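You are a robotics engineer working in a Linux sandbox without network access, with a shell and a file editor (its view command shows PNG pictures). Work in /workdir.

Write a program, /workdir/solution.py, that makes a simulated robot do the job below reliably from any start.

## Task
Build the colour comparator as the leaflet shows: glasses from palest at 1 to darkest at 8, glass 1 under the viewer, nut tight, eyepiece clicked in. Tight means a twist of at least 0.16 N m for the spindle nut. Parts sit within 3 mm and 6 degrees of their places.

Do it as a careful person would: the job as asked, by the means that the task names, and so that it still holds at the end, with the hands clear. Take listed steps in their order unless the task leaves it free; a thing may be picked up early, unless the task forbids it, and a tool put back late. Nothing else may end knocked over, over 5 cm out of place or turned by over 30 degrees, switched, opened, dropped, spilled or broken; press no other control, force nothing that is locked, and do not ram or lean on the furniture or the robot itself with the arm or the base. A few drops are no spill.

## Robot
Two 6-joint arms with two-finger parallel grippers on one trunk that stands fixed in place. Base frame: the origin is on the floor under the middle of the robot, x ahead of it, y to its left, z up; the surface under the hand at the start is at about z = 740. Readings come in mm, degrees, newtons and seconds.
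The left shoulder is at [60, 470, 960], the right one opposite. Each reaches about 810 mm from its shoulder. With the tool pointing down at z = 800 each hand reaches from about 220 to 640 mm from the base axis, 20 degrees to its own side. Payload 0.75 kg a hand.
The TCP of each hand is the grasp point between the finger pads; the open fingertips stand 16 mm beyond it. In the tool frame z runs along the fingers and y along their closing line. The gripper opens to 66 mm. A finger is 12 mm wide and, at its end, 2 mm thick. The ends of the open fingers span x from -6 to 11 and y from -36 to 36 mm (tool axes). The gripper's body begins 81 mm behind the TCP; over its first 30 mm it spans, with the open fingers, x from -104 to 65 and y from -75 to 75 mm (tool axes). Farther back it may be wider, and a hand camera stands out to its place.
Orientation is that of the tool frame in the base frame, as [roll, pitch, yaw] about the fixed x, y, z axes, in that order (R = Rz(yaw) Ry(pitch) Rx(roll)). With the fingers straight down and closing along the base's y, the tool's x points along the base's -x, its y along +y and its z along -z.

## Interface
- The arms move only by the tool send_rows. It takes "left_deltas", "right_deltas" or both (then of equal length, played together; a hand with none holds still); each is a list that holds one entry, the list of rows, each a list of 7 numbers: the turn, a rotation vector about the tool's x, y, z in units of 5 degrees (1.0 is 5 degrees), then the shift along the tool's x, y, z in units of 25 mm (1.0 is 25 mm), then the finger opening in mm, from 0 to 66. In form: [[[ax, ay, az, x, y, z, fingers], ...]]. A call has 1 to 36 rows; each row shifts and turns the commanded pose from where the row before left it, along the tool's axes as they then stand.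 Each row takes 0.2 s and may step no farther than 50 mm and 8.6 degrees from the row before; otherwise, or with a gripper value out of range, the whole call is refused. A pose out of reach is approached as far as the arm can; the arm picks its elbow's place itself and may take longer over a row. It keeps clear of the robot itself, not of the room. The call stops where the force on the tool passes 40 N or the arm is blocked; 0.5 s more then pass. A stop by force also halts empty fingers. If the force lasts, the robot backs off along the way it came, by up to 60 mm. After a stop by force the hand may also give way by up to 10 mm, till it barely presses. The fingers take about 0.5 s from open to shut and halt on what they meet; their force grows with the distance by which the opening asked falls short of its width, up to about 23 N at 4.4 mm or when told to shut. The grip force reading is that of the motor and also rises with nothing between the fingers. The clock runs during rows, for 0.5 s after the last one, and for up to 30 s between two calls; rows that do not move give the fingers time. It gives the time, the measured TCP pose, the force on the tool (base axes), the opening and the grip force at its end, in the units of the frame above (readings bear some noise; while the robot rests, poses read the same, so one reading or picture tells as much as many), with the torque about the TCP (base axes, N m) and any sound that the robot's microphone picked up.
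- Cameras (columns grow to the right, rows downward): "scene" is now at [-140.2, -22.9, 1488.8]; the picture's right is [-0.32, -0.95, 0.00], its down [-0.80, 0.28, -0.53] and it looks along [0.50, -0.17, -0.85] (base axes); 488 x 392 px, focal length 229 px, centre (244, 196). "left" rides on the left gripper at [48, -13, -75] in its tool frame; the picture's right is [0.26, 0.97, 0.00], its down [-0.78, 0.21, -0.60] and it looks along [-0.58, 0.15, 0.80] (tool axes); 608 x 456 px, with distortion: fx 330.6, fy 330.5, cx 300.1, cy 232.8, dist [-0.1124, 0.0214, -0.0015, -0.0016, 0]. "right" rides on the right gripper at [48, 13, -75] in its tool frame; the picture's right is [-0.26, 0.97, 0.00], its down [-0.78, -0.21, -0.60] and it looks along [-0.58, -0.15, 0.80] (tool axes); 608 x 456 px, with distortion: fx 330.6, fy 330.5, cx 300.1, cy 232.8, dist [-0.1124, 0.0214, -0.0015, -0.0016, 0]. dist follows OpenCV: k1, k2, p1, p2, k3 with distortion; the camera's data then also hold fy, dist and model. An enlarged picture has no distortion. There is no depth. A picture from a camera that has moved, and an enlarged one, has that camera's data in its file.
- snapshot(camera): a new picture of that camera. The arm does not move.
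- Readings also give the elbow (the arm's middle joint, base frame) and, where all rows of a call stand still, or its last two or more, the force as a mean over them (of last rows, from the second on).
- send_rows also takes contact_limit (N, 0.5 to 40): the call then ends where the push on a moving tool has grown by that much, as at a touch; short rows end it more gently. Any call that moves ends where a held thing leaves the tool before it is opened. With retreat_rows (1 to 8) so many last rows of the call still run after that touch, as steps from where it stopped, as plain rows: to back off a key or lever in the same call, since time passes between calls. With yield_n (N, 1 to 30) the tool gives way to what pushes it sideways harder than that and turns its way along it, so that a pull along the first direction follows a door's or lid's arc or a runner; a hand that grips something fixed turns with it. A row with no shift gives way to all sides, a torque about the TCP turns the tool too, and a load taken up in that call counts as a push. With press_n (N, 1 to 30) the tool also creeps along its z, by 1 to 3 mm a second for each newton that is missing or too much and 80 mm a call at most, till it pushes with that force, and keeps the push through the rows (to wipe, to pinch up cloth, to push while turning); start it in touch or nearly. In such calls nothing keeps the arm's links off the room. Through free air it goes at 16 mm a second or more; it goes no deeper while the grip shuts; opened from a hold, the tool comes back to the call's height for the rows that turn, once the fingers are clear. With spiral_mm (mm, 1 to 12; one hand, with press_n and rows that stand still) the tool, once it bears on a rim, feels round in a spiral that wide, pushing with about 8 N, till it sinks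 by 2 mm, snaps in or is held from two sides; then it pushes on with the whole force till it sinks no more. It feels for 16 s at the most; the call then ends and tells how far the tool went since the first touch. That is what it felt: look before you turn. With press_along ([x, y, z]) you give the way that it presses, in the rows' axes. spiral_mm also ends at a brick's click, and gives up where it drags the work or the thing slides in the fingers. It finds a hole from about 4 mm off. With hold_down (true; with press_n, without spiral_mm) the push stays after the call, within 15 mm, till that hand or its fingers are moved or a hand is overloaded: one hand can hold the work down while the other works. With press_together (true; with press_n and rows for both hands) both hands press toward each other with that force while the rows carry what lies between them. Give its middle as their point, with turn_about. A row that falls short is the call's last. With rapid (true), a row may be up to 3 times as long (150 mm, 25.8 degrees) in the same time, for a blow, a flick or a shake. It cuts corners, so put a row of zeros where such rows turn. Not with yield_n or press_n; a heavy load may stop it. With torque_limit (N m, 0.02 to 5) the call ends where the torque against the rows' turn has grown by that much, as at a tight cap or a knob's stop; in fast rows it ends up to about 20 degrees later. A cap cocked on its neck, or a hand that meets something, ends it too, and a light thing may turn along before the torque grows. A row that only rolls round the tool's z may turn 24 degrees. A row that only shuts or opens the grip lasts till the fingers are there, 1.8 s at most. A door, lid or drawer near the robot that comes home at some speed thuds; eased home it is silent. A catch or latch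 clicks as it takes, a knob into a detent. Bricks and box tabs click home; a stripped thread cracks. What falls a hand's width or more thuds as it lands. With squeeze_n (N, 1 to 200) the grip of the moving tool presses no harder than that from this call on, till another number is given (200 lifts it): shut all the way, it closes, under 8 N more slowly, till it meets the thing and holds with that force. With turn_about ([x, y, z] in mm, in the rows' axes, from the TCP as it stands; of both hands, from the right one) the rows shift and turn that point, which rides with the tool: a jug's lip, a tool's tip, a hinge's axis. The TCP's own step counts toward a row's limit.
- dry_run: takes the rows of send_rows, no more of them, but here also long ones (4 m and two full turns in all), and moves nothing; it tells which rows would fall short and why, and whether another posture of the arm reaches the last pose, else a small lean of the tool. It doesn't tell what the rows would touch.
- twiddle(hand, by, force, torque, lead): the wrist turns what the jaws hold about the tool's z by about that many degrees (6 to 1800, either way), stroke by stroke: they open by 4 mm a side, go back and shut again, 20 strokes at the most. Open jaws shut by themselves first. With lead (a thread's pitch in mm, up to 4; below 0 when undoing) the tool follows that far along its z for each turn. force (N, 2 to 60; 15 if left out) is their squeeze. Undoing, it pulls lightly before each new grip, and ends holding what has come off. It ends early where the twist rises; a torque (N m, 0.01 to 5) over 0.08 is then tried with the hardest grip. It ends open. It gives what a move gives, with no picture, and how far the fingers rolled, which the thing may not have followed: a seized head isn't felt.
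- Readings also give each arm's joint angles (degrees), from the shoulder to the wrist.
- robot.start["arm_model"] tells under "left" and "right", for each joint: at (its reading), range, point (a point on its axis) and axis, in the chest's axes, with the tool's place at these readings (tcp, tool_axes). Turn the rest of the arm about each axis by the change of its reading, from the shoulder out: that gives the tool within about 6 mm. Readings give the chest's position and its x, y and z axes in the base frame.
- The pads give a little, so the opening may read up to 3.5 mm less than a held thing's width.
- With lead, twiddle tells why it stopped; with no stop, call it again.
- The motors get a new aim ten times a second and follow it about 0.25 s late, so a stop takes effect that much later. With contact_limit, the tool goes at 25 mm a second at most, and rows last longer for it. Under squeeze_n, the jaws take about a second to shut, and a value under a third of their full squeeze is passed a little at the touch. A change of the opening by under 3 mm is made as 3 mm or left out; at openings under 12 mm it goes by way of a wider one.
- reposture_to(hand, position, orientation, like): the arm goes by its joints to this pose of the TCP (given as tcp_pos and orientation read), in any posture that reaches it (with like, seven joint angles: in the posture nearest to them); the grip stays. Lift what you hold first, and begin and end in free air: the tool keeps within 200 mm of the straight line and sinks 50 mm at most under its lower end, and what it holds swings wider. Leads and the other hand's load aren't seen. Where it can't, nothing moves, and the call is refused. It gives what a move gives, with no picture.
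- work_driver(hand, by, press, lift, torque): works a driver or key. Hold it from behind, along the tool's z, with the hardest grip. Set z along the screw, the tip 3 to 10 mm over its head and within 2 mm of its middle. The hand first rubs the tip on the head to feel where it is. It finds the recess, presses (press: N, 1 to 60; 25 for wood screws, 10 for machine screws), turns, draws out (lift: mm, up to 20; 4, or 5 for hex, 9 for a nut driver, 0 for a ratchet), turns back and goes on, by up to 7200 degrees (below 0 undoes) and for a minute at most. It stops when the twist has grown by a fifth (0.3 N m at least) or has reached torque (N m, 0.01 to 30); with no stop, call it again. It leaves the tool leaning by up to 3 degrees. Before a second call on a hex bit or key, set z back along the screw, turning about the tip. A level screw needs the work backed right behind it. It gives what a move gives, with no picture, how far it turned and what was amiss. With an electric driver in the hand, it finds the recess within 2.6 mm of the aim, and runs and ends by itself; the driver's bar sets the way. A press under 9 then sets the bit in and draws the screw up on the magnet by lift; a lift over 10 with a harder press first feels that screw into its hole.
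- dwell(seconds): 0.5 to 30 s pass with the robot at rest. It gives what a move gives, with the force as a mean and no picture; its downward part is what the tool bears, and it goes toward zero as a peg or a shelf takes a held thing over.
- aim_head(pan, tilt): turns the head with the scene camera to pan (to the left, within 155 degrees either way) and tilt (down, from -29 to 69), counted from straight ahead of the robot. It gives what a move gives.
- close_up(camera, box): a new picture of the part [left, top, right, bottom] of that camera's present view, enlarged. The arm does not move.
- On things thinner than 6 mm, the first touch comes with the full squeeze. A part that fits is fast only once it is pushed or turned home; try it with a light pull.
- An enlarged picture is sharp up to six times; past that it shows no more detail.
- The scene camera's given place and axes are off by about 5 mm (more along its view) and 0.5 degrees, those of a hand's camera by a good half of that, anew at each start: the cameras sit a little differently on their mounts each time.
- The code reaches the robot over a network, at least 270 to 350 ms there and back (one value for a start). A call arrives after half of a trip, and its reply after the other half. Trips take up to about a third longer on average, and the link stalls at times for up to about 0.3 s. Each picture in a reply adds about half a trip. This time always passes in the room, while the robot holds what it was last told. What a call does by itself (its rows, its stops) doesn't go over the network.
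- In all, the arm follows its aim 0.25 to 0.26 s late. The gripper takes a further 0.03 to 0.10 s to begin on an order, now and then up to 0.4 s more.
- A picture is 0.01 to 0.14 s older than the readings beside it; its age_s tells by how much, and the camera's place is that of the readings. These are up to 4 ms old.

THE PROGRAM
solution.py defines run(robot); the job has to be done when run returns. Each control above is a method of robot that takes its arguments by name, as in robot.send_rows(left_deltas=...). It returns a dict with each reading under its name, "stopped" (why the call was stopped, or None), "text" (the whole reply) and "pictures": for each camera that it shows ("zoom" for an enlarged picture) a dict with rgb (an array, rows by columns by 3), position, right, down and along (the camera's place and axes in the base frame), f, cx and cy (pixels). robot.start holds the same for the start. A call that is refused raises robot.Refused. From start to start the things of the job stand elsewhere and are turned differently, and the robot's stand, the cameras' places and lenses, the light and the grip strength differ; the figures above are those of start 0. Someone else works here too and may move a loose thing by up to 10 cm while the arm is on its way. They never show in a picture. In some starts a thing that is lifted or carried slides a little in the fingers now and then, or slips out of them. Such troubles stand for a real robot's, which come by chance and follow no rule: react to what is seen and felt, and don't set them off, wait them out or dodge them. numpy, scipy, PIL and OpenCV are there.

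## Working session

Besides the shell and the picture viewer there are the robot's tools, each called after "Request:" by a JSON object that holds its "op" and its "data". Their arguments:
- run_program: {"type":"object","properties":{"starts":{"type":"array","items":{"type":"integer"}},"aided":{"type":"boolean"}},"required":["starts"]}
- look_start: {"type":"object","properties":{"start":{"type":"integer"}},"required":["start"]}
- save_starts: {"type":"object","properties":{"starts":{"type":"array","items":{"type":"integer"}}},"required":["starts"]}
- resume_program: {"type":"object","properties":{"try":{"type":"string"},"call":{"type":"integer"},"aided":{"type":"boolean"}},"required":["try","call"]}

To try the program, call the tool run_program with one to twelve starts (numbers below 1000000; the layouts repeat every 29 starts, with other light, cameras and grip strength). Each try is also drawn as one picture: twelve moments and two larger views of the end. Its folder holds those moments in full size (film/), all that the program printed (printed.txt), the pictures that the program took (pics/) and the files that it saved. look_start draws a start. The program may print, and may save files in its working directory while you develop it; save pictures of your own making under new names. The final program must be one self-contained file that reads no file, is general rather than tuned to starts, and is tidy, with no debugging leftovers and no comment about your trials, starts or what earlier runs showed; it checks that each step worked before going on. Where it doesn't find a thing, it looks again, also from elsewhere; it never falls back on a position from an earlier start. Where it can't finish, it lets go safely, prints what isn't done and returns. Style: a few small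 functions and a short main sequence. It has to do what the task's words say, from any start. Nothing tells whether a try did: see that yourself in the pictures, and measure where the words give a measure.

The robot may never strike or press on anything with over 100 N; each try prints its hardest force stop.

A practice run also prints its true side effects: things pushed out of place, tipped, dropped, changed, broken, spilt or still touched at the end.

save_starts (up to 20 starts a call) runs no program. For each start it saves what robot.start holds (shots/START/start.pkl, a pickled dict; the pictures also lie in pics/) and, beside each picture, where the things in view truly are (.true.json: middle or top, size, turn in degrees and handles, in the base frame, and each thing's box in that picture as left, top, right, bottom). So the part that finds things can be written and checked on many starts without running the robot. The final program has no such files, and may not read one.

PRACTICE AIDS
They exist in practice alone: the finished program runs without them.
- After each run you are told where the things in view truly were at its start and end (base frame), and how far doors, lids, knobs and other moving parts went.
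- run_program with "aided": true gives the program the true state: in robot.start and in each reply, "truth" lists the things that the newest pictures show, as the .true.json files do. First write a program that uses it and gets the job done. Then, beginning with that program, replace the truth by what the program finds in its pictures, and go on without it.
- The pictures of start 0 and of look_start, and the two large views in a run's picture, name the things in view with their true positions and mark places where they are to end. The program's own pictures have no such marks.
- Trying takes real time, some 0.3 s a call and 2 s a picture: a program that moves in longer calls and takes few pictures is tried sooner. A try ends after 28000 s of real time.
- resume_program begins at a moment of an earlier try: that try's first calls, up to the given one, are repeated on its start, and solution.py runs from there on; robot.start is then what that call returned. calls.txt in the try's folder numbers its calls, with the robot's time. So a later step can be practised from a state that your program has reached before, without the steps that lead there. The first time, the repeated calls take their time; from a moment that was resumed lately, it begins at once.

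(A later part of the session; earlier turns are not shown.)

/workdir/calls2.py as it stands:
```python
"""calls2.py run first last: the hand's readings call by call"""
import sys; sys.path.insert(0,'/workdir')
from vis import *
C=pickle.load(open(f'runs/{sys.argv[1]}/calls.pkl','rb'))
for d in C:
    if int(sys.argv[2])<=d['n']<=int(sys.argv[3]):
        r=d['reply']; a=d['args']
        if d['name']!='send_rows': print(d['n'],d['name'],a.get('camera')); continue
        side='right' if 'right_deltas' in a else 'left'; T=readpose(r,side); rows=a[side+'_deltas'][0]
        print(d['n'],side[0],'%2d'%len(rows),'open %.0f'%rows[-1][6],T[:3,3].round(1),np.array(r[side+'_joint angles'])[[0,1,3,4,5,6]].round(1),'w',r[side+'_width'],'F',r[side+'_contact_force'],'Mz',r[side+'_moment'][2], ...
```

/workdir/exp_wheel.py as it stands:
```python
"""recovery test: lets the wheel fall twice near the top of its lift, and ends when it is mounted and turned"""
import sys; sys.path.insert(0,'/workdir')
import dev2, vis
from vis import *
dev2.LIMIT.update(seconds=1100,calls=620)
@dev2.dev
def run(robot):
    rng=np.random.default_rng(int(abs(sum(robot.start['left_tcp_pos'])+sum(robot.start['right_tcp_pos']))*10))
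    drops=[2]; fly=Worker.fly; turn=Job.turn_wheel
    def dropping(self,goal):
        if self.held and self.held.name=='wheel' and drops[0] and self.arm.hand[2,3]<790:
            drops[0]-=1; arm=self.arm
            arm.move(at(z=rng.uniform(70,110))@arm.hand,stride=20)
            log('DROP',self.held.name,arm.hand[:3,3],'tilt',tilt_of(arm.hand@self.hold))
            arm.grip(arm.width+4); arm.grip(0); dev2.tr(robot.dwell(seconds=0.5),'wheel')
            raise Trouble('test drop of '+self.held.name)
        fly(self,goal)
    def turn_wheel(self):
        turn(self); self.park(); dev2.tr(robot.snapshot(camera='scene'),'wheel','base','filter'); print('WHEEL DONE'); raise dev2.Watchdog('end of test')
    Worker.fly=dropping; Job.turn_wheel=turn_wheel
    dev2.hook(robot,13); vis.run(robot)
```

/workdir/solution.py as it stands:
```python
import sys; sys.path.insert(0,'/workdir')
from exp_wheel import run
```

Request:
{"op": "run_program", "data": {"starts": [69,70,71,72,73,74,75,76,77,78], "aided": true}}

```text
start 69: the program ran to its end; ended at 318 s after 196 calls; force stops 0; side effects: none; picture: runs/047_start69/film.png
truly, at the start (base frame, mm): comparator base middle [439.0, 80.0, 792.0], turned 177.0 degrees; daylight filter middle [422.0, 365.0, 746.0], turned -17.0 degrees; colour wheel middle [563.0, 372.0, 750.0], turned -17.0 degrees; white glass standard middle [429.0, 287.0, 747.0], turned 106.0 degrees; cream glass standard middle [365.0, 323.0, 747.0], turned 9.0 degrees; yellow glass standard middle [392.0, 479.0, 747.0], turned 115.0 degrees; gold glass standard middle [411.0, -32.0, 747.0], turned 109.0 degrees; orange glass standard middle [347.0, 188.0, 747.0], turned -115.0 degrees; red glass standard middle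 [347.0, 279.0, 747.0], turned -155.0 degrees; brown glass standard middle [636.0, 79.0, 747.0], turned -79.0 degrees; black glass standard middle [609.0, 173.0, 747.0], turned -145.0 degrees; wheel cover middle [505.0, -161.0, 748.0], turned -30.0 degrees; sample cell middle [487.0, 244.0, 777.0], turned 97.0 degrees; light shield middle [317.0, -127.0, 775.0], turned -19.0 degrees; prism viewer middle [402.0, -338.0, 753.0], turned -23.0 degrees; spindle nut middle [386.0, -96.0, 748.0], turned 36.0 degrees
truly, at the end (base frame, mm): comparator base middle [439.0, 80.0, 792.0], turned 177.0 degrees; daylight filter middle [437.0, 79.0, 776.0], turned -29.0 degrees; colour wheel middle [478.0, 78.0, 795.0], turned 178.0 degrees; white glass standard middle [429.0, 287.0, 747.0], turned 106.0 degrees; cream glass standard middle [365.0, 323.0, 747.0], turned 9.0 degrees; yellow glass standard middle [392.0, 479.0, 747.0], turned 115.0 degrees; gold glass standard middle [411.0, -32.0, 747.0], turned 109.0 degrees; orange glass standard middle [347.0, 188.0, 747.0], turned -115.0 degrees; red glass standard middle [347.0, 279.0, 747.0], turned -155.0 degrees; brown glass standard middle [636.0, 79.0, 747.0], turned -79.0 degrees; black glass standard middle [609.0, 173.0, 747.0], turned -145.0 degrees; wheel cover middle [505.0, -161.0, 748.0], turned -30.0 degrees; sample cell middle [487.0, 244.0, 777.0], turned 97.0 degrees; light shield middle [317.0, -127.0, 775.0], turned -19.0 degrees; prism viewer middle [402.0, -338.0, 753.0], turned -23.0 degrees; spindle nut middle [386.0, -96.0, 748.0], turned 36.0 degrees
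Trouble: test drop of wheel.
Trouble: test drop of wheel.
WHEEL DONE
EXCEPTION ; dev2.tr(robot.snapshot(camera='scene'),'wheel','base','filter'); print('WHEEL DONE'); raise dev2.Watchdog('end of test')
                                                                                                                   ^^^^^^^^^^^^^^^^^^^^^^^^^^^^^^^^^^
dev2.Watchdog: end of test

start 70: the program ran to its end; ended at 353 s after 203 calls; force stops 0; side effects: none; picture: runs/047_start70/film.png
truly, at the start (base frame, mm): comparator base middle [473.0, -31.0, 792.0], turned 96.0 degrees; daylight filter middle [422.0, -253.0, 746.0], turned 95.0 degrees; colour wheel middle [488.0, 173.0, 750.0], turned -156.0 degrees; cream glass standard middle [629.0, 76.0, 747.0], turned -68.0 degrees; yellow glass standard middle [376.0, 267.0, 747.0], turned -78.0 degrees; gold glass standard middle [597.0, -160.0, 747.0], turned 31.0 degrees; orange glass standard middle [349.0, 30.0, 747.0], turned -108.0 degrees; red glass standard middle [350.0, -25.0, 747.0], turned -155.0 degrees; brown glass standard middle [513.0, -196.0, 747.0], turned 160.0 degrees; black glass standard middle [360.0, 210.0, 747.0], turned 133.0 degrees; wheel cover middle [609.0, -291.0, 748.0], turned 5.0 degrees; sample cell middle [470.0, -351.0, 777.0], turned -65.0 degrees; light shield middle [406.0, -189.0, 775.0], turned 80.0 degrees; prism viewer middle [382.0, -517.0, 753.0], turned 3.0 degrees; spindle nut middle [290.0, 32.0, 748.0], turned -18.0 degrees; eyepiece middle [378.0, -355.0, 754.0], turned 75.0 degrees
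truly, at the end (base frame, mm): comparator base middle [473.0, -31.0, 792.0], turned 96.0 degrees; daylight filter middle [472.0, -29.0, 776.0], turned 91.0 degrees; colour wheel middle [477.0, -70.0, 795.0], turned 97.0 degrees; cream glass standard middle [629.0, 76.0, 747.0], turned -68.0 degrees; yellow glass standard middle [376.0, 267.0, 747.0], turned -78.0 degrees; orange glass standard middle [349.0, 30.0, 747.0], turned -108.0 degrees; red glass standard middle [350.0, -25.0, 747.0], turned -155.0 degrees; black glass standard middle [360.0, 210.0, 747.0], turned 133.0 degrees; wheel cover middle [609.0, -291.0, 748.0], turned 5.0 degrees; sample cell middle [470.0, -351.0, 777.0], turned -65.0 degrees; light shield middle [406.0, -189.0, 775.0], turned 80.0 degrees; prism viewer middle [382.0, -517.0, 753.0], turned 3.0 degrees; spindle nut middle [290.0, 32.0, 748.0], turned -18.0 degrees; eyepiece middle [378.0, -355.0, 754.0], turned 75.0 degrees
Trouble: test drop of wheel.
Trouble: test drop of wheel.
WHEEL DONE
EXCEPTION ; dev2.tr(robot.snapshot(camera='scene'),'wheel','base','filter'); print('WHEEL DONE'); raise dev2.Watchdog('end of test')
                                                                                                                   ^^^^^^^^^^^^^^^^^^^^^^^^^^^^^^^^^^
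dev2.Watchdog: end of test

start 71: the program ran to its end; ended at 809 s after 498 calls; force stops 0; side effects: none; picture: runs/047_start71/film.png
truly, at the start (base frame, mm): comparator base middle [561.0, 18.0, 792.0], turned -71.0 degrees; daylight filter middle [434.0, 385.0, 746.0], turned 120.0 degrees; colour wheel middle [602.0, 273.0, 750.0], turned 85.0 degrees; white glass standard middle [356.0, 372.0, 747.0], turned 83.0 degrees; yellow glass standard middle [360.0, 70.0, 747.0], turned -154.0 degrees; gold glass standard middle [418.0, 126.0, 747.0], turned -144.0 degrees; orange glass standard middle [390.0, -90.0, 747.0], turned -34.0 degrees; red glass standard middle [505.0, 250.0, 747.0], turned -88.0 degrees; brown glass standard middle [287.0, 60.0, 747.0], turned 15.0 degrees; black glass standard middle [312.0, 244.0, 747.0], turned 174.0 degrees; wheel cover middle [559.0, -323.0, 748.0], turned 157.0 degrees; sample cell middle [602.0, -165.0, 777.0], turned -56.0 degrees; light shield middle [403.0, -342.0, 775.0], turned 161.0 degrees; prism viewer middle [393.0, -189.0, 753.0], turned -102.0 degrees; spindle nut middle [430.0, 70.0, 748.0], turned 31.0 degrees; eyepiece middle [430.0, -11.0, 754.0], turned -99.0 degrees
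truly, at the end (base frame, mm): comparator base middle [421.0, -7.0, 792.0], turned -36.0 degrees; colour wheel middle [390.0, 16.0, 795.0], turned -36.0 degrees; white glass standard middle [356.0, 372.0, 747.0], turned 83.0 degrees; yellow glass standard middle [355.0, 213.0, 747.0], turned -144.0 degrees; gold glass standard middle [418.0, 126.0, 747.0], turned -144.0 degrees; orange glass standard middle [355.0, 142.0, 747.0], turned -117.0 degrees; red glass standard middle [505.0, 250.0, 747.0], turned -88.0 degrees; brown glass standard middle [287.0, 60.0, 747.0], turned 15.0 degrees; black glass standard middle [312.0, 244.0, 747.0], turned 174.0 degrees; wheel cover middle [559.0, -323.0, 748.0], turned 157.0 degrees; sample cell middle [602.0, -165.0, 777.0], turned -56.0 degrees; light shield middle [403.0, -342.0, 775.0], turned 161.0 degrees; prism viewer middle [410.0, -453.0, 753.0], turned 180.0 degrees; spindle nut middle [429.0, 213.0, 748.0], turned 21.0 degrees; eyepiece middle [369.0, -242.0, 754.0], turned -148.0 degrees; blue-capped vial middle [335.0, -895.0, 756.0], turned -86.0 degrees
Trouble: test drop of wheel.
Trouble: test drop of wheel.
Trouble: the orange is not where it was.
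WHEEL DONE
EXCEPTION ; dev2.tr(robot.snapshot(camera='scene'),'wheel','base','filter'); print('WHEEL DONE'); raise dev2.Watchdog('end of test')
                                                                                                                   ^^^^^^^^^^^^^^^^^^^^^^^^^^^^^^^^^^
dev2.Watchdog: end of test

start 72: the program ran to its end; ended at 409 s after 254 calls; force stops 0; side effects: none; picture: runs/047_start72/film.png
truly, at the start (base frame, mm): comparator base middle [502.0, -99.0, 792.0], turned 171.0 degrees; daylight filter middle [325.0, -295.0, 746.0], turned -60.0 degrees; colour wheel middle [526.0, 102.0, 750.0], turned -88.0 degrees; white glass standard middle [617.0, 159.0, 747.0], turned 15.0 degrees; cream glass standard middle [565.0, 206.0, 747.0], turned -15.0 degrees; yellow glass standard middle [464.0, 197.0, 747.0], turned -98.0 degrees; gold glass standard middle [370.0, 70.0, 747.0], turned 103.0 degrees; orange glass standard middle [452.0, 299.0, 747.0], turned -99.0 degrees; red glass standard middle [301.0, 84.0, 747.0], turned 14.0 degrees; brown glass standard middle [398.0, 159.0, 747.0], turned -4.0 degrees; black glass standard middle [294.0, -81.0, 747.0], turned -69.0 degrees; wheel cover middle [468.0, -309.0, 748.0], turned -151.0 degrees; sample cell middle [329.0, -21.0, 777.0], turned -40.0 degrees; light shield middle [334.0, -437.0, 775.0], turned 51.0 degrees; prism viewer middle [437.0, -531.0, 753.0], turned 24.0 degrees; spindle nut middle [339.0, -212.0, 748.0], turned -26.0 degrees
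truly, at the end (base frame, mm): comparator base middle [477.0, -117.0, 792.0], turned 160.0 degrees; daylight filter middle [475.0, -117.0, 776.0], turned -69.0 degrees; colour wheel middle [515.0, -130.0, 795.0], turned 160.0 degrees; white glass standard middle [617.0, 159.0, 747.0], turned 15.0 degrees; cream glass standard middle [565.0, 206.0, 747.0], turned -15.0 degrees; yellow glass standard middle [464.0, 197.0, 747.0], turned -98.0 degrees; gold glass standard middle [370.0, 70.0, 747.0], turned 103.0 degrees; orange glass standard middle [452.0, 299.0, 747.0], turned -99.0 degrees; red glass standard middle [301.0, 84.0, 747.0], turned 14.0 degrees; brown glass standard middle [398.0, 159.0, 747.0], turned -4.0 degrees; black glass standard middle [294.0, -81.0, 747.0], turned -69.0 degrees; wheel cover middle [468.0, -309.0, 748.0], turned -151.0 degrees; sample cell middle [329.0, -21.0, 777.0], turned -40.0 degrees; light shield middle [334.0, -437.0, 775.0], turned 51.0 degrees; prism viewer middle [437.0, -531.0, 753.0], turned 24.0 degrees; spindle nut middle [339.0, -212.0, 748.0], turned -26.0 degrees
Trouble: test drop of wheel.
Trouble: test drop of wheel.
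WHEEL DONE
EXCEPTION ; dev2.tr(robot.snapshot(camera='scene'),'wheel','base','filter'); print('WHEEL DONE'); raise dev2.Watchdog('end of test')
                                                                                                                   ^^^^^^^^^^^^^^^^^^^^^^^^^^^^^^^^^^
dev2.Watchdog: end of test

start 73: the program ran to its end; ended at 439 s after 256 calls; force stops 1, the hardest at 40 N; side effects: none; picture: runs/047_start73/film.png
truly, at the start (base frame, mm): comparator base middle [477.0, 79.0, 792.0], turned -83.0 degrees; colour wheel middle [550.0, 307.0, 750.0], turned 73.0 degrees; white glass standard middle [640.0, 166.0, 747.0], turned 45.0 degrees; cream glass standard middle [394.0, 360.0, 747.0], turned -55.0 degrees; yellow glass standard middle [391.0, 298.0, 747.0], turned -97.0 degrees; gold glass standard middle [606.0, 101.0, 747.0], turned -165.0 degrees; orange glass standard middle [326.0, 257.0, 747.0], turned 34.0 degrees; red glass standard middle [471.0, 469.0, 747.0], turned 41.0 degrees; brown glass standard middle [345.0, 68.0, 747.0], turned -144.0 degrees; black glass standard middle [351.0, 354.0, 747.0], turned -110.0 degrees; wheel cover middle [560.0, -153.0, 748.0], turned 74.0 degrees; sample cell middle [328.0, -222.0, 777.0], turned 134.0 degrees; light shield middle [440.0, -115.0, 775.0], turned -106.0 degrees; prism viewer middle [349.0, -326.0, 753.0], turned -126.0 degrees; spindle nut middle [349.0, -163.0, 748.0], turned -115.0 degrees; eyepiece middle [494.0, -267.0, 754.0], turned -129.0 degrees
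truly, at the end (base frame, mm): comparator base middle [471.0, 141.0, 792.0], turned -74.0 degrees; colour wheel middle [460.0, 178.0, 795.0], turned -75.0 degrees; white glass standard middle [640.0, 166.0, 747.0], turned 45.0 degrees; cream glass standard middle [394.0, 360.0, 747.0], turned -55.0 degrees; yellow glass standard middle [391.0, 298.0, 747.0], turned -97.0 degrees; gold glass standard middle [606.0, 101.0, 747.0], turned -165.0 degrees; orange glass standard middle [326.0, 257.0, 747.0], turned 34.0 degrees; red glass standard middle [471.0, 469.0, 747.0], turned 41.0 degrees; brown glass standard middle [345.0, 68.0, 747.0], turned -144.0 degrees; black glass standard middle [351.0, 354.0, 747.0], turned -110.0 degrees; wheel cover middle [560.0, -153.0, 748.0], turned 74.0 degrees; sample cell middle [328.0, -222.0, 777.0], turned 134.0 degrees; light shield middle [440.0, -115.0, 775.0], turned -106.0 degrees; prism viewer middle [349.0, -326.0, 753.0], turned -126.0 degrees; spindle nut middle [349.0, -163.0, 748.0], turned -115.0 degrees; eyepiece middle [494.0, -267.0, 754.0], turned -129.0 degrees
Trouble: stopped in row 1 (left hand): the force on the tool passed its limit at 40 N (the readings are from after the stop); the commanded pose is now the measured one.
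Trouble: test drop of wheel.
Trouble: test drop of wheel.
WHEEL DONE
EXCEPTION ; dev2.tr(robot.snapshot(camera='scene'),'wheel','base','filter'); print('WHEEL DONE'); raise dev2.Watchdog('end of test')
                                                                                                                   ^^^^^^^^^^^^^^^^^^^^^^^^^^^^^^^^^^
dev2.Watchdog: end of test

start 74: the program ran to its end; ended at 651 s after 440 calls; force stops 0; side effects: none; picture: runs/047_start74/film.png
truly, at the start (base frame, mm): comparator base middle [518.0, 47.0, 792.0], turned 10.0 degrees; daylight filter middle [413.0, -199.0, 746.0], turned -136.0 degrees; colour wheel middle [448.0, 336.0, 750.0], turned -12.0 degrees; white glass standard middle [374.0, 107.0, 747.0], turned 22.0 degrees; cream glass standard middle [376.0, 166.0, 747.0], turned -24.0 degrees; yellow glass standard middle [312.0, 254.0, 747.0], turned 154.0 degrees; gold glass standard middle [618.0, 243.0, 747.0], turned 11.0 degrees; orange glass standard middle [453.0, 215.0, 747.0], turned 102.0 degrees; red glass standard middle [339.0, 415.0, 747.0], turned 114.0 degrees; brown glass standard middle [298.0, -24.0, 747.0], turned -147.0 degrees; black glass standard middle [507.0, 199.0, 747.0], turned 6.0 degrees; wheel cover middle [558.0, -199.0, 748.0], turned -105.0 degrees; sample cell middle [328.0, -92.0, 777.0], turned 140.0 degrees; light shield middle [517.0, -345.0, 775.0], turned 20.0 degrees; prism viewer middle [323.0, -352.0, 753.0], turned 71.0 degrees; spindle nut middle [286.0, 156.0, 748.0], turned -165.0 degrees
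truly, at the end (base frame, mm): comparator base middle [394.0, -4.0, 792.0], turned 17.0 degrees; colour wheel middle [357.0, -15.0, 795.0], turned 18.0 degrees; white glass standard middle [374.0, 107.0, 747.0], turned 22.0 degrees; cream glass standard middle [376.0, 166.0, 747.0], turned -24.0 degrees; yellow glass standard middle [312.0, 254.0, 747.0], turned 154.0 degrees; gold glass standard middle [618.0, 243.0, 747.0], turned 11.0 degrees; orange glass standard middle [453.0, 215.0, 747.0], turned 102.0 degrees; red glass standard middle [339.0, 415.0, 747.0], turned 114.0 degrees; brown glass standard middle [315.0, -171.0, 747.0], turned -157.0 degrees; black glass standard middle [507.0, 199.0, 747.0], turned 6.0 degrees; wheel cover middle [558.0, -199.0, 748.0], turned -105.0 degrees; sample cell middle [446.0, -279.0, 777.0], turned 110.0 degrees; light shield middle [517.0, -345.0, 775.0], turned 20.0 degrees; prism viewer middle [323.0, -352.0, 753.0], turned 71.0 degrees; spindle nut middle [286.0, 156.0, 748.0], turned -165.0 degrees; eyepiece middle [428.0, -108.0, 754.0], turned -175.0 degrees
Trouble: test drop of wheel.
Trouble: test drop of wheel.
Trouble: stopped in row 7 (left hand): the held thing left the tool; the commanded pose is now the measured one.
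WHEEL DONE
EXCEPTION ; dev2.tr(robot.snapshot(camera='scene'),'wheel','base','filter'); print('WHEEL DONE'); raise dev2.Watchdog('end of test')
                                                                                                                   ^^^^^^^^^^^^^^^^^^^^^^^^^^^^^^^^^^
dev2.Watchdog: end of test

start 75: the program ran to its end; ended at 496 s after 312 calls; force stops 0; side effects: none; picture: runs/047_start75/film.png
truly, at the start (base frame, mm): comparator base middle [523.0, 2.0, 792.0], turned 99.0 degrees; daylight filter middle [505.0, 261.0, 746.0], turned 134.0 degrees; colour wheel middle [557.0, 387.0, 750.0], turned -173.0 degrees; white glass standard middle [365.0, 87.0, 747.0], turned -169.0 degrees; cream glass standard middle [416.0, 152.0, 747.0], turned -74.0 degrees; yellow glass standard middle [362.0, 311.0, 747.0], turned 142.0 degrees; gold glass standard middle [419.0, 224.0, 747.0], turned -120.0 degrees; red glass standard middle [402.0, 34.0, 747.0], turned -74.0 degrees; brown glass standard middle [408.0, -101.0, 747.0], turned 104.0 degrees; black glass standard middle [495.0, 198.0, 747.0], turned -37.0 degrees; wheel cover middle [639.0, -240.0, 748.0], turned 124.0 degrees; sample cell middle [422.0, -276.0, 777.0], turned 17.0 degrees; light shield middle [308.0, -49.0, 775.0], turned -119.0 degrees; prism viewer middle [321.0, -215.0, 753.0], turned 55.0 degrees; spindle nut middle [294.0, 25.0, 748.0], turned 30.0 degrees; eyepiece middle [498.0, -210.0, 754.0], turned 34.0 degrees
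truly, at the end (base frame, mm): comparator base middle [444.0, -48.0, 792.0], turned 68.0 degrees; daylight filter middle [445.0, -47.0, 776.0], turned 61.0 degrees; colour wheel middle [430.0, -84.0, 795.0], turned 67.0 degrees; white glass standard middle [365.0, 87.0, 747.0], turned -169.0 degrees; cream glass standard middle [416.0, 152.0, 747.0], turned -74.0 degrees; yellow glass standard middle [362.0, 311.0, 747.0], turned 142.0 degrees; gold glass standard middle [419.0, 224.0, 747.0], turned -120.0 degrees; red glass standard middle [321.0, 71.0, 747.0], turned -84.0 degrees; brown glass standard middle [358.0, -278.0, 747.0], turned 84.0 degrees; black glass standard middle [495.0, 198.0, 747.0], turned -37.0 degrees; wheel cover middle [639.0, -240.0, 748.0], turned 124.0 degrees; sample cell middle [422.0, -276.0, 777.0], turned 17.0 degrees; light shield middle [308.0, -49.0, 775.0], turned -119.0 degrees; prism viewer middle [321.0, -215.0, 753.0], turned 55.0 degrees; spindle nut middle [294.0, 25.0, 748.0], turned 30.0 degrees; eyepiece middle [498.0, -210.0, 754.0], turned 34.0 degrees
Trouble: test drop of wheel.
Trouble: test drop of wheel.
WHEEL DONE
EXCEPTION ; dev2.tr(robot.snapshot(camera='scene'),'wheel','base','filter'); print('WHEEL DONE'); raise dev2.Watchdog('end of test')
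                                                                                                                   ^^^^^^^^^^^^^^^^^^^^^^^^^^^^^^^^^^
dev2.Watchdog: end of test

start 76: the program ran to its end; ended at 792 s after 478 calls; force stops 0; side effects: none; picture: runs/047_start76/film.png
truly, at the start (base frame, mm): comparator base middle [516.0, 50.0, 792.0], turned -84.0 degrees; daylight filter middle [630.0, 111.0, 746.0], turned 30.0 degrees; colour wheel middle [575.0, 274.0, 750.0], turned -90.0 degrees; white glass standard middle [359.0, 145.0, 747.0], turned -140.0 degrees; cream glass standard middle [395.0, 255.0, 747.0], turned -118.0 degrees; yellow glass standard middle [470.0, 201.0, 747.0], turned -141.0 degrees; gold glass standard middle [476.0, 290.0, 747.0], turned -57.0 degrees; orange glass standard middle [662.0, 258.0, 747.0], turned 7.0 degrees; red glass standard middle [426.0, 388.0, 747.0], turned -4.0 degrees; brown glass standard middle [401.0, 332.0, 747.0], turned 166.0 degrees; black glass standard middle [349.0, 41.0, 747.0], turned -52.0 degrees; wheel cover middle [581.0, -199.0, 748.0], turned 22.0 degrees; sample cell middle [454.0, -119.0, 777.0], turned -58.0 degrees; light shield middle [359.0, -362.0, 775.0], turned 140.0 degrees; prism viewer middle [407.0, -251.0, 753.0], turned -67.0 degrees; spindle nut middle [384.0, -120.0, 748.0], turned -3.0 degrees
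truly, at the end (base frame, mm): comparator base middle [431.0, -73.0, 792.0], turned -61.0 degrees; daylight filter middle [432.0, -75.0, 776.0], turned -32.0 degrees; colour wheel middle [412.0, -38.0, 795.0], turned -61.0 degrees; white glass standard middle [359.0, 145.0, 747.0], turned -140.0 degrees; cream glass standard middle [395.0, 255.0, 747.0], turned -118.0 degrees; yellow glass standard middle [470.0, 201.0, 747.0], turned -141.0 degrees; gold glass standard middle [476.0, 290.0, 747.0], turned -57.0 degrees; orange glass standard middle [662.0, 258.0, 747.0], turned 7.0 degrees; red glass standard middle [426.0, 388.0, 747.0], turned -4.0 degrees; brown glass standard middle [401.0, 332.0, 747.0], turned 166.0 degrees; black glass standard middle [358.0, 212.0, 747.0], turned -32.0 degrees; wheel cover middle [581.0, -199.0, 748.0], turned 22.0 degrees; sample cell middle [424.0, -420.0, 777.0], turned -89.0 degrees; light shield middle [359.0, -362.0, 775.0], turned 140.0 degrees; prism viewer middle [555.0, -454.0, 753.0], turned -120.0 degrees; spindle nut middle [504.0, -278.0, 748.0], turned -33.0 degrees
Trouble: test drop of wheel.
Trouble: test drop of wheel.
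WHEEL DONE
EXCEPTION ; dev2.tr(robot.snapshot(camera='scene'),'wheel','base','filter'); print('WHEEL DONE'); raise dev2.Watchdog('end of test')
                                                                                                                   ^^^^^^^^^^^^^^^^^^^^^^^^^^^^^^^^^^
dev2.Watchdog: end of test

start 77: the program ran to its end; ended at 363 s after 220 calls; force stops 0; side effects: none; picture: runs/047_start77/film.png
truly, at the start (base frame, mm): comparator base middle [459.0, -196.0, 792.0], turned 167.0 degrees; daylight filter middle [278.0, -202.0, 746.0], turned 90.0 degrees; colour wheel middle [525.0, 74.0, 750.0], turned -90.0 degrees; white glass standard middle [286.0, 259.0, 747.0], turned -167.0 degrees; yellow glass standard middle [289.0, 80.0, 747.0], turned 45.0 degrees; gold glass standard middle [383.0, -72.0, 747.0], turned 11.0 degrees; orange glass standard middle [336.0, -2.0, 747.0], turned 34.0 degrees; red glass standard middle [567.0, -16.0, 747.0], turned -31.0 degrees; brown glass standard middle [457.0, -72.0, 747.0], turned 117.0 degrees; black glass standard middle [396.0, 243.0, 747.0], turned -36.0 degrees; wheel cover middle [588.0, -380.0, 748.0], turned 93.0 degrees; sample cell middle [412.0, -422.0, 777.0], turned 78.0 degrees; light shield middle [415.0, -335.0, 775.0], turned 134.0 degrees; prism viewer middle [345.0, -522.0, 753.0], turned -52.0 degrees; spindle nut middle [294.0, -367.0, 748.0], turned -155.0 degrees; eyepiece middle [458.0, -538.0, 754.0], turned 143.0 degrees
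truly, at the end (base frame, mm): comparator base middle [459.0, -196.0, 792.0], turned 167.0 degrees; daylight filter middle [457.0, -195.0, 776.0], turned 57.0 degrees; colour wheel middle [498.0, -205.0, 795.0], turned 167.0 degrees; white glass standard middle [286.0, 259.0, 747.0], turned -167.0 degrees; yellow glass standard middle [289.0, 80.0, 747.0], turned 45.0 degrees; gold glass standard middle [383.0, -72.0, 747.0], turned 11.0 degrees; orange glass standard middle [336.0, -2.0, 747.0], turned 34.0 degrees; red glass standard middle [567.0, -16.0, 747.0], turned -31.0 degrees; black glass standard middle [396.0, 243.0, 747.0], turned -36.0 degrees; wheel cover middle [588.0, -380.0, 748.0], turned 93.0 degrees; sample cell middle [412.0, -422.0, 777.0], turned 78.0 degrees; light shield middle [415.0, -335.0, 775.0], turned 134.0 degrees; prism viewer middle [345.0, -522.0, 753.0], turned -52.0 degrees; spindle nut middle [294.0, -367.0, 748.0], turned -155.0 degrees; eyepiece middle [458.0, -538.0, 754.0], turned 143.0 degrees
Trouble: test drop of wheel.
Trouble: test drop of wheel.
WHEEL DONE
EXCEPTION ; dev2.tr(robot.snapshot(camera='scene'),'wheel','base','filter'); print('WHEEL DONE'); raise dev2.Watchdog('end of test')
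                                                                                                                   ^^^^^^^^^^^^^^^^^^^^^^^^^^^^^^^^^^
dev2.Watchdog: end of test

start 78: the program ran to its end; ended at 708 s after 449 calls; force stops 0; side effects: none; picture: runs/047_start78/film.png
truly, at the start (base frame, mm): comparator base middle [548.0, 50.0, 792.0], turned 85.0 degrees; daylight filter middle [409.0, 184.0, 746.0], turned -138.0 degrees; colour wheel middle [536.0, 289.0, 750.0], turned -47.0 degrees; white glass standard middle [412.0, -28.0, 747.0], turned 140.0 degrees; cream glass standard middle [305.0, 131.0, 747.0], turned -133.0 degrees; yellow glass standard middle [407.0, 408.0, 747.0], turned -20.0 degrees; gold glass standard middle [378.0, 359.0, 747.0], turned -40.0 degrees; orange glass standard middle [523.0, 436.0, 747.0], turned -63.0 degrees; red glass standard middle [298.0, 196.0, 747.0], turned -164.0 degrees; brown glass standard middle [419.0, 263.0, 747.0], turned 57.0 degrees; black glass standard middle [347.0, 485.0, 747.0], turned 23.0 degrees; wheel cover middle [519.0, -308.0, 748.0], turned 118.0 degrees; sample cell middle [369.0, 63.0, 777.0], turned 115.0 degrees; light shield middle [348.0, -28.0, 775.0], turned 172.0 degrees; prism viewer middle [373.0, -378.0, 753.0], turned 67.0 degrees; spindle nut middle [393.0, -85.0, 748.0], turned -98.0 degrees
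truly, at the end (base frame, mm): comparator base middle [418.0, 11.0, 792.0], turned 52.0 degrees; daylight filter middle [420.0, 13.0, 776.0], turned -136.0 degrees; colour wheel middle [394.0, -20.0, 795.0], turned 51.0 degrees; white glass standard middle [497.0, -209.0, 747.0], turned 150.0 degrees; cream glass standard middle [305.0, 131.0, 747.0], turned -133.0 degrees; yellow glass standard middle [407.0, 408.0, 747.0], turned -20.0 degrees; gold glass standard middle [378.0, 359.0, 747.0], turned -40.0 degrees; orange glass standard middle [523.0, 436.0, 747.0], turned -63.0 degrees; red glass standard middle [298.0, 196.0, 747.0], turned -164.0 degrees; brown glass standard middle [419.0, 263.0, 747.0], turned 57.0 degrees; black glass standard middle [347.0, 485.0, 747.0], turned 23.0 degrees; wheel cover middle [519.0, -308.0, 748.0], turned 118.0 degrees; sample cell middle [351.0, 244.0, 777.0], turned 125.0 degrees; light shield middle [450.0, -418.0, 775.0], turned 122.0 degrees; prism viewer middle [373.0, -378.0, 753.0], turned 67.0 degrees; spindle nut middle [396.0, -242.0, 748.0], turned -107.0 degrees
Trouble: test drop of wheel.
Trouble: test drop of wheel.
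WHEEL DONE
EXCEPTION ; dev2.tr(robot.snapshot(camera='scene'),'wheel','base','filter'); print('WHEEL DONE'); raise dev2.Watchdog('end of test')
                                                                                                                   ^^^^^^^^^^^^^^^^^^^^^^^^^^^^^^^^^^
dev2.Watchdog: end of test
```

```bash
cd /workdir && cp tmp/sol_046.py solution.py && cmp solution.py runs/046_start115/solution.py && echo restored; grep -n -B14 -A12 "force on the tool" runs/047_start73/out.txt | cut -c1-170 | head -60; n=$(grep -m1 -o "\[[0-9]*\] send_rows STOPPED: stopped in row 1 " runs/047_start73/out.txt | grep -o "[0-9]*" | head -1); python calls2.py 047_start73 $((n-10)) $((n+5))
```

```text
restored
202-       black 0.49 0.57 0.17 [407.66 -13.33 740.  ] 0 0
203-   find black 740 0.82
204-  tow [0 0] cost 11.4, staying 11.4 []
205-   truth base [445.0, 99.0, 792.0] yaw -72.0 tilt 0 [740.0, 844.0]
206-CHECKPOINT place_base call 83
207-STEP mount_filter clock 137.4 call 83 real 200 cpu 27
208-  glance []
209-  route filter left (-36, 0) cost 5.3 + 1.2 None
210-  fit016 filter   share 0.98 n 105 inn [-0.7 -0.5 -0.8 -0.2  0.  -0. ] sd [5.  5.  1.5 1.  1.  5. ] 0.0s
211-  fit017 filter   share 0.97 n 105 inn [-0.8 -0.5 -0.8 -0.   0.2 -0. ] sd [4.8 5.  2.2 0.9 0.9 3.1] 0.0s
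212-     lower 24.700000000000003 [ 2.   -1.84  5.33 -0.41 -0.21 -0.34] [ 0.5 -0.9  4.5]
213-     lower 14.700000000000003 [ 1.73 -1.96  8.17 -0.58  0.13 -0.38] [-17.7  18.5  10.5]
214-     lower 8 [ 3.   -3.03 15.46 -0.98 -0.22 -0.38] [-19.3  17.3  15.8]
215-     lower 3 [ 5.25 -3.8  21.12 -1.23 -0.64 -0.17] [-19.5  19.3  23.5]
216:   [93] send_rows STOPPED: stopped in row 1 (left hand): the force on the tool passed its limit at 40 N (the readings are from after the stop); the commanded pose is 
217:TROUBLE stopped in row 1 (left hand): the force on the tool passed its limit at 40 N (the readings are from after the stop); the commanded pose is now the measured on
218-       base 0.77 0.78 0.70 [465.21 138.6  740.01] 0 -74
219-       base 0.49 0.46 0.70 [465.3  138.63 740.01] 0 106
220-       base 0.77 0.78 0.70 [465.21 138.6  740.01] 0 -74
221-       base 0.50 0.46 0.70 [465.29 138.63 740.01] 0 106
222-       base 0.36 0.25 0.27 [722.66  -6.38 740.  ] 0 -95
223-       base 0.32 0.17 0.27 [722.68  -5.94 740.  ] 0 84
224-   find base 740 0.76
225-       wheel 0.97 0.81 0.44 [543.3  304.45 739.99] 0 28
226-       wheel 0.97 0.82 0.44 [543.3  304.45 739.99] 0 -152
227-       wheel 0.97 0.81 0.44 [543.3  304.45 739.99] 0 28
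228-       wheel 0.97 0.82 0.44 [543.3  304.44 739.99] 0 -152
229-       wheel 0.29 0.15 0.19 [759.39 267.79 740.  ] 0 36
83 close_up scene
84 snapshot scene
85 l 36 open 41 [548.4  75.1 868.7] [  42.7   42.5   67.6  -18.3   41.1 -132.1] w 40.9 F [-13.3, 12.0, 0.4] Mz 0.05   
86 l  7 open 41 [576.9  13.2 847. ] [  44.3   56.5   46.6  -14.5   42.5 -160.2] w 40.9 F [-18.9, 17.6, 0.8] Mz -0.08   
87 l  4 open 41 [579.9   6.5 793.5] [  44.5   62.6   45.4  -16.2   36.7 -158.2] w 40.9 F [-17.1, 17.1, 4.4] Mz 0.1   
88 close_up left
89 l  1 open 41 [579.8   4.1 791.2] [  44.3   62.8   45.7  -15.1   35.4 -158.9] w 40.9 F [0.5, -0.9, 4.5] Mz 0.08   
90 l  1 open 41 [579.5   4.  784. ] [  44.2   63.5   45.6  -14.6   34.9 -159.1] w 40.9 F [-17.7, 18.5, 10.5] Mz -0.15   
91 l  1 open 41 [580.7   2.9 784.6] [  44.2   63.7   45.2  -14.5   34.5 -159.1] w 40.9 F [-19.3, 17.3, 15.8] Mz -0.15   
92 l  1 open 41 [582.9   2.1 785.3] [  44.2   64.    44.8  -14.8   34.2 -158.7] w 40.9 F [-19.5, 19.3, 23.5] Mz -0.3   
93 l  1 open 41 [583.    1.  785.2] [  44.1   64.3   44.1  -14.2   34.5 -159.3] w 40.9 F [10.5, -10.8, 0.2] Mz 0.04 stopped in row 1 (left hand): the force on the tool passed i  
94 l  2 open 41 [583.4   0.7 786.9] [  44.1   64.3   43.9  -14.    34.9 -159.4] w 40.9 F [-0.5, -0.4, -0.4] Mz 0.07   
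95 l  1 open 53 [583.3   0.6 787.4] [  44.1   64.2   43.8  -13.8   35.  -159.6] w 53.1 F [-13.2, 12.0, 0.0] Mz -0.04   
96 l  5 open 53 [583.1   0.1 819.3] [  44.1   61.2   43.7  -12.6   38.  -160.8] w 53.1 F [1.5, -3.2, -6.1] Mz -0.02   
97 l  3 open 66 [584.    0.2 858.3] [  44.1   58.3   41.8  -11.8   42.7 -162.2] w 66.0 F [-2.8, 3.5, -7.1] Mz -0.03   
98 l 36 open 66 [372.3 449.  981.6] [  5.4 -11.  117.7  -2.7  66.4 -25.2] w 66.0 F [12.2, -0.9, 1.3] Mz -0.02   
```

```bash
cd /workdir && grep -c "force on the tool passed" runs/0[34]*/out.txt 2>/dev/null | grep -v ":0" | head -20; grep -h "truth wheel" runs/047_start*/out.txt | awk '{print $9,$10,$11,$12}' | sort | uniq -c | sort -rn | head
```

```text
runs/035_start15/out.txt:6
runs/039_start28/out.txt:2
runs/047_start73/out.txt:2
     20 0 [785.0, 804.0] 
     20 0 [740.0, 759.0] 
```

```bash
cd /workdir && ls runs/047_start73/film; ls runs/047_start73/pics | grep png | tr '\n' ' ' | cut -c1-900; sed -n 1,260p src/50_plan.py
```

```text
00_0s.png
01_27s.png
02_65s.png
03_92s.png
04_118s.png
05_138s.png
06_186s.png
07_236s.png
08_281s.png
09_326s.png
10_384s.png
11_439s.png
000_left.png 000_right.png 000_scene.png 005_scene.png 006_zoom.png 007_zoom.png 008_zoom.png 009_zoom.png 010_zoom.png 011_zoom.png 012_zoom.png 013_zoom.png 016_zoom.png 018_zoom.png 021_zoom.png 024_zoom.png 028_zoom.png 031_zoom.png 035_zoom.png 037_zoom.png 040_zoom.png 042_zoom.png 047_zoom.png 050_zoom.png 053_scene.png 054_zoom.png 055_zoom.png 056_zoom.png 057_zoom.png 058_zoom.png 059_zoom.png 060_zoom.png 061_zoom.png 062_scene.png 063_scene.png 064_zoom.png 065_zoom.png 066_zoom.png 067_zoom.png 068_zoom.png 069_zoom.png 070_zoom.png 071_zoom.png 074_zoom.png 089_scene.png 090_scene.png 091_zoom.png 092_zoom.png 093_zoom.png 094_zoom.png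 095_zoom.png 096_zoom.png 097_zoom.png 098_zoom.png 099_scene.png 104_zoom.png 118_scene.png 119_scene.png 120_zoom.png 121_zoom.png 122_zoom.png 123_zoom.png 124_zoom.png 125_zoom.png 126_zoom.png 127_zoom.png 131_zoom.png 144_zoom.png 145_z


# ---------------------------------------------------------------- room to move

def surface(corners, spacing):
    """Points over the sides and ends of a body whose corners come in the order of itertools.product."""
    box = np.array(corners, float).reshape(2, 2, 2, 3)
    counts = [2 + int(norm(np.diff(box, axis=axis), axis=-1).max() / spacing) for axis in range(3)]
    shares = np.array(list(itertools.product(*(np.linspace(0, 1, count) for count in counts))))
    shares = shares[np.any((shares == 0) | (shares == 1), axis=1)]
    u, v, w = (np.c_[1 - share, share] for share in shares.T)
    return np.einsum("ni,nj,nk,ijkc->nc", u, v, w, box)


@functools.cache
def hand_points(opening):
    """Points on the fingers, the gripper's body, its cameras and the wrist, in the tool frame."""
    fingers = [surface(solid.corners, 7) for solid in finger_solids(opening)]
    boxes = [((-25, 30), (-23 - opening / 2, 23 + opening / 2), (-81, -60)), ((-22, 22), (-75, 75), (-115, -81)),
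             ((38, 65), (-25, 25), (-97, -72)), ((-110, -40), (-22, 22), (-150, -103)), ((-45, 45), (-45, 45), (-245, -115))]
    return np.vstack(fingers + [surface(list(itertools.product(*box)), 12) for box in boxes])


class Relief:
    """How high bodies stand over each spot of the table, when they are widened by a margin."""

    def __init__(self, bodies, margin, least=0):
        self.tops = np.full((700, 1400), TABLE, np.float32)
        for corners in sorted((apply(T, solid.corners) for solid, T in bodies), key=lambda body: body[:, 2].max()):
            cv2.fillConvexPoly(self.tops, cv2.convexHull(np.stack(self.cells(corners)[::-1], 1)), corners[:, 2].max())
        self.tops = cv2.dilate(self.tops, cv2.getStructuringElement(cv2.MORPH_ELLIPSE, (2 * margin + 1,) * 2)).clip(TABLE + least)

    def cells(self, points):
        return tuple(np.clip(points[:, :2].round() + [-150, 700], 0, np.array(self.tops.shape) - 1).astype(np.int32).T)

    def clearance(self, points):
        return (points[:, 2] - self.tops[self.cells(points)]).min()


Grasp = collections.namedtuple("Grasp", "worker lean flip")
LEANS = (0, 12, -12, 24, -24, 36, -36, 48, -48, 60, -60, 90, -90, 138, -138)
SEATING_LEANS = {"nut": (0, 0), "cover": (-12, 24), "cell": (-24, 24), "shield": (-24, 24), "eyepiece": (-24, 24)}
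RELAY = 4  # the cost of putting a part down on the way


def grasp_of(part, lean, flip=0):
    """The hand's pose in the part's frame, leaning about the closing line; what is turned is held on the wrist's axis."""
    rise = 3 * np.cos(np.radians(lean)) + 5 * abs(np.sin(np.radians(lean)))
    aside = 0 if part.name in ("wheel", "nut") else 2.8
    return at(part.handle, 0, part.grip + rise, flip) @ pose(turn_by([0, -lean, 0]) @ DOWN) @ at(-aside, 0, -13)


def grasps_of(part, workers, seating=False):
    """The ways to hold the part, or only those in which it can be put on its seat."""
    low, high = SEATING_LEANS.get(part.name, (-48, 24)) if seating else (-180, 180)
    leans = [lean for lean in LEANS if low <= lean <= high]
    return [Grasp(*choice) for choice in itertools.product(workers, leans, (0, 180) if part.name == "viewer" else (0,))]


def headroom(part):
    """How far above its grasp the hand waits to look at the part."""
    return min(part.height - part.grip, 20) + 26


def opening_for(part):
    return min(66, round(2 * part.radius + 11))


def effort(arm, hands, rise):
    """The cost of hand poses that are reached from that far above."""
    return np.maximum(arm.strain(hands), arm.strain(at(z=rise) @ hands)) + 6 * (1 + hands[..., 2, 2])


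class Room:
    """The table as the hand meets it while it deals with one part; the reserved bodies' places are to be left free."""

    def __init__(self, kit, part, bodies=None, reserved=()):
        bodies = kit.bodies(part) if bodies is None else bodies
        self.kit, self.part, self.points, self.taken = kit, part, hand_points(opening_for(part)), [*bodies, *reserved]
        self.tight, self.roomy = Relief(bodies, 3), Relief(bodies, 10)

    def best_hand(self, arm, place, grasp, slack=0):
        """The cost and the pose of the handiest of the grasps, turned about its axis, of the part at this place."""
        hands = place @ self.part.spins @ grasp
        hands = hands[(np.abs(hands[:, 2, 1]) < 0.25) & (hands[:, 2, 2] < -0.4)]
        costs, best = effort(arm, hands, headroom(self.part)) if len(hands) else [], (np.inf, None)
        for k in np.argsort(costs):
            if costs[k] >= best[0]:
                break
            points = apply(hands[k], self.points) + [0, 0, slack]
            if arm.off_body(points) and self.tight.clearance(points) > 1:
                cost = costs[k] + 2 * (self.roomy.clearance(points) < 1) + max(0, points[:, 0].max() - 640) / 8
                best = min(best, (cost, hands[k]), key=lambda option: option[0])
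        return best

    def options(self, place, grasps, slack=0):
        """The cost and the hand's pose for each of the grasps that will do at this place."""
        found = {grasp: self.best_hand(grasp.worker.arm, place, grasp_of(self.part, *grasp[1:]), slack) for grasp in grasps}
        return {grasp: (cost + 1.5 * self.part.tries[grasp], hand) for grasp, (cost, hand) in found.items() if cost < np.inf}

    def picks(self, workers):
        return self.options(self.part.pose, grasps_of(self.part, workers), 5 * self.part.mounted)

    def free_places(self):
        """Poses in which the part can rest on the table clear of all else, the nearest first."""
        part, relief = self.part, Relief(self.taken, 10)
        reach = max(part.span, part.height / 2)
        radii = np.linspace(0, 17 + 0.8 * reach, 8)
        disc = np.array([[r * np.cos(a), r * np.sin(a), TABLE] for r in radii for a in np.arange(0, 6.3, 0.15)])
        spots = [at(x, y) for x in np.arange(275 + reach, 610 - reach, 35) for y in range(-525, 526, 35)]
        spots = [spot for spot in spots
                 if self.kit.margin([spot[:, 3]]) > 40 + reach / 2 and relief.clearance(apply(spot, disc)) > -1]
        spots.sort(key=lambda spot: norm((spot - part.pose)[:2, 3]))
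        if part.name == "viewer":
            return [spot @ part.resting(yaw) for spot in spots for yaw in range(0, 360, 60)]
        lying = [spot @ part.resting(yaw, 88) for spot in spots[:10] for yaw in range(0, 360, 45) if tilt_of(part.pose) > 45]
        return [spot @ part.resting() for spot in spots] + lying


def route(room, workers, ends):
    """The first leg of the cheapest way to where ends are the costs of putting the part; with no ends, to any free place.

    Gives the grasp, the hand's pose for the pick and, unless that is the last leg, where to leave the part; or None."""
    part, grasps = room.part, grasps_of(room.part, workers)
    picks, onward = room.picks(workers), {grasp: (cost, None) for grasp, (cost, _) in ends.items()}
    if picks and min((picks[grasp][0] + onward[grasp][0] for grasp in picks.keys() & onward.keys()), default=np.inf) > RELAY + 1:
        stops = [(place, room.options(place, grasps)) for place in room.free_places()]
        for place, stop in stops * 2:
            rests = [cost + onward[grasp][0] for grasp, (cost, _) in stop.items() if grasp in onward]
            rest = min(rests, default=np.inf) if ends else 0
            for grasp, (cost, _) in stop.items():
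                total = RELAY + norm((place - part.pose)[:2, 3]) / 200 + cost + rest
                if total < onward.get(grasp, [np.inf])[0]:
                    onward[grasp] = total, place
    grasp = min((grasp for grasp in picks if grasp in onward), key=lambda grasp: picks[grasp][0] + onward[grasp][0], default=None)
    if grasp is None:
        return None
    log("  route", part.name, grasp.worker.arm.side, grasp[1:], "cost %.1f + %.1f" % (picks[grasp][0], onward[grasp][0]), None if onward[grasp][1] is None else (onward[grasp][1][:3, 3].round(), round(tilt_of(onward[grasp][1]))))
    return grasp, picks[grasp][1], onward[grasp][1]


def towed(base, shift):
    """The poses through which the base goes when it is pulled by its spindle; its far end trails."""
    way, step = [base.pose], np.r_[shift, 0] / 5
    for _ in range(5):
        turn = np.degrees(np.cross(-40 * way[-1][:3, 0], step)[2] / (85 ** 2 + 40 ** 2))
        way.append(at(*step) @ way[-1] @ at(-40, yaw=turn) @ at(40))
    return np.array(way)


def beside(base, points):
    """How far the points lie from the base's block when it has that pose."""
    return norm(np.maximum(np.abs(apply(inverse(base), points)[:, :2]) - [105, 66], 0), axis=1)


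def in_the_way(parts, way):
    """The loose parts to which the base would come too near on this way."""
    margins = np.linspace(8, 18 + 0.1 * norm((way[-1] - way[0])[:2, 3]), len(way))

    def distances(part):
        rim = apply(part.pose, part.corners) if part.name != "viewer" else apply(part.pose, part.shape.points)
        return np.array([beside(T, rim).min() for T in way])

    near = {part: distances(part) for part in parts.values() if part.anchor and norm((part.pose - way[-1])[:2, 3]) < 330}
    return [part for part, distance in near.items() if np.any(distance < np.minimum(margins, distance[0] - 3))]


def on_base(part):
    return on_base(part.anchor) @ part.seat if part.anchor else np.eye(4)


def shut_in(parts, workers, place):
    """The loose parts near the base at which no hand will safely get when their turn comes, with the base at that place."""
    order, found = list(parts.values()), []
    for k, part in enumerate(order):
        if part.anchor and norm((part.pose - place)[:2, 3]) < 300:
            built = [body for other in order[:k] for x in (0, 8) for body in other.bodies(at(x) @ place @ on_base(other))]
            room = Room(parts, part, built + [body for other in order[k + 1:] for body in other.bodies()])
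            if not room.options(at(4) @ part.pose, grasps_of(part, workers)):
                found.append(part)
    return found


def seating_costs(parts, workers, places):
    """How hard it is for the arms to bring the parts to their seats, for each of these places of the base."""
    middle = np.array([spot for spot in itertools.product(range(330, 531, 20), range(-160, 161, 20), [TABLE])
                       if all(norm((spot - worker.arm.shoulder)[:2]) < 700 for worker in workers)
                       and parts.margin(np.array([spot])) > 68])
    costs, order, rooms = 0, list(parts.values())[1:], np.array([beside(place, middle) for place in places])
    for k, part in enumerate(order):
        crowd = sum(norm((other.pose[:3, 3] - middle)[:, :2], axis=1) < part.span + other.span + 20 for other in order[k + 1:])
        handover, options = RELAY + np.min(8 * crowd + 100 * (rooms < part.span + 35), axis=1), []
        for worker, lean, flip in grasps_of(part, workers, seating=True):
            if lean in (0, -24, -48, 24 * (part.name == "viewer")):
                hands = places[:, None] @ on_base(part) @ part.spins[::3] @ grasp_of(part, lean, flip)
                far = norm((part.pose[:3, 3] - worker.arm.shoulder)[:2]) > 720
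                options.append(effort(worker.arm, hands, part.depth + 30).min(1) + handover * far)
        costs += np.min(options, axis=0) * (1 if part.name in ("nut", "viewer", "eyepiece") else 0.4)
    return costs


def best_tow(parts, workers, toll):
    """The shift of the base that makes the job easiest, if that is worth the toll, and the parts that have to make way for it."""
    shifts = np.array(list(itertools.product(range(0, -181, -20), range(-160, 161, 20))))
    ways, moved = np.array([towed(parts["base"], shift) for shift in shifts]), shifts.any(1)
    costs = seating_costs(parts, workers, np.array([at(12 * far) @ way[-1] for way, far in zip(ways, moved)]))
    costs += toll * moved + norm(shifts, axis=1) / 50 + [3 * len(in_the_way(parts, way)) for way in ways]
    feet = [apply(way[-1], parts["base"].shape.solids[0].corners) for way in ways]
    costs[[far and (foot[:, 0].min() < 265 or parts.margin(foot) < 5) for foot, far in zip(feet, moved)]] = np.inf
    stuck = functools.cache(lambda part: part.tries["aside"] > 1 or not Room(parts, part).picks(workers))
    best = np.inf, None, None
    for k in np.argsort(costs):
        if costs[k] < best[0]:
            near = in_the_way(parts, ways[k])
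            shut = [part for part in shut_in(parts, workers, ways[k, -1]) if part not in near]
            cost = costs[k] + 3 * len(shut) + 50 * sum(map(stuck, near + shut))
            best = min(best, (cost, shifts[k], [part for part in near + shut if not stuck(part)]), key=lambda plan: plan[0])
    if best[1] is None:
        raise Trouble("the base cannot be brought within reach")
    log("  tow", best[1], "cost %.1f, staying %.1f" % (best[0], costs[~moved][0]), [part.name for part in best[2]])
    return best[1:]
```

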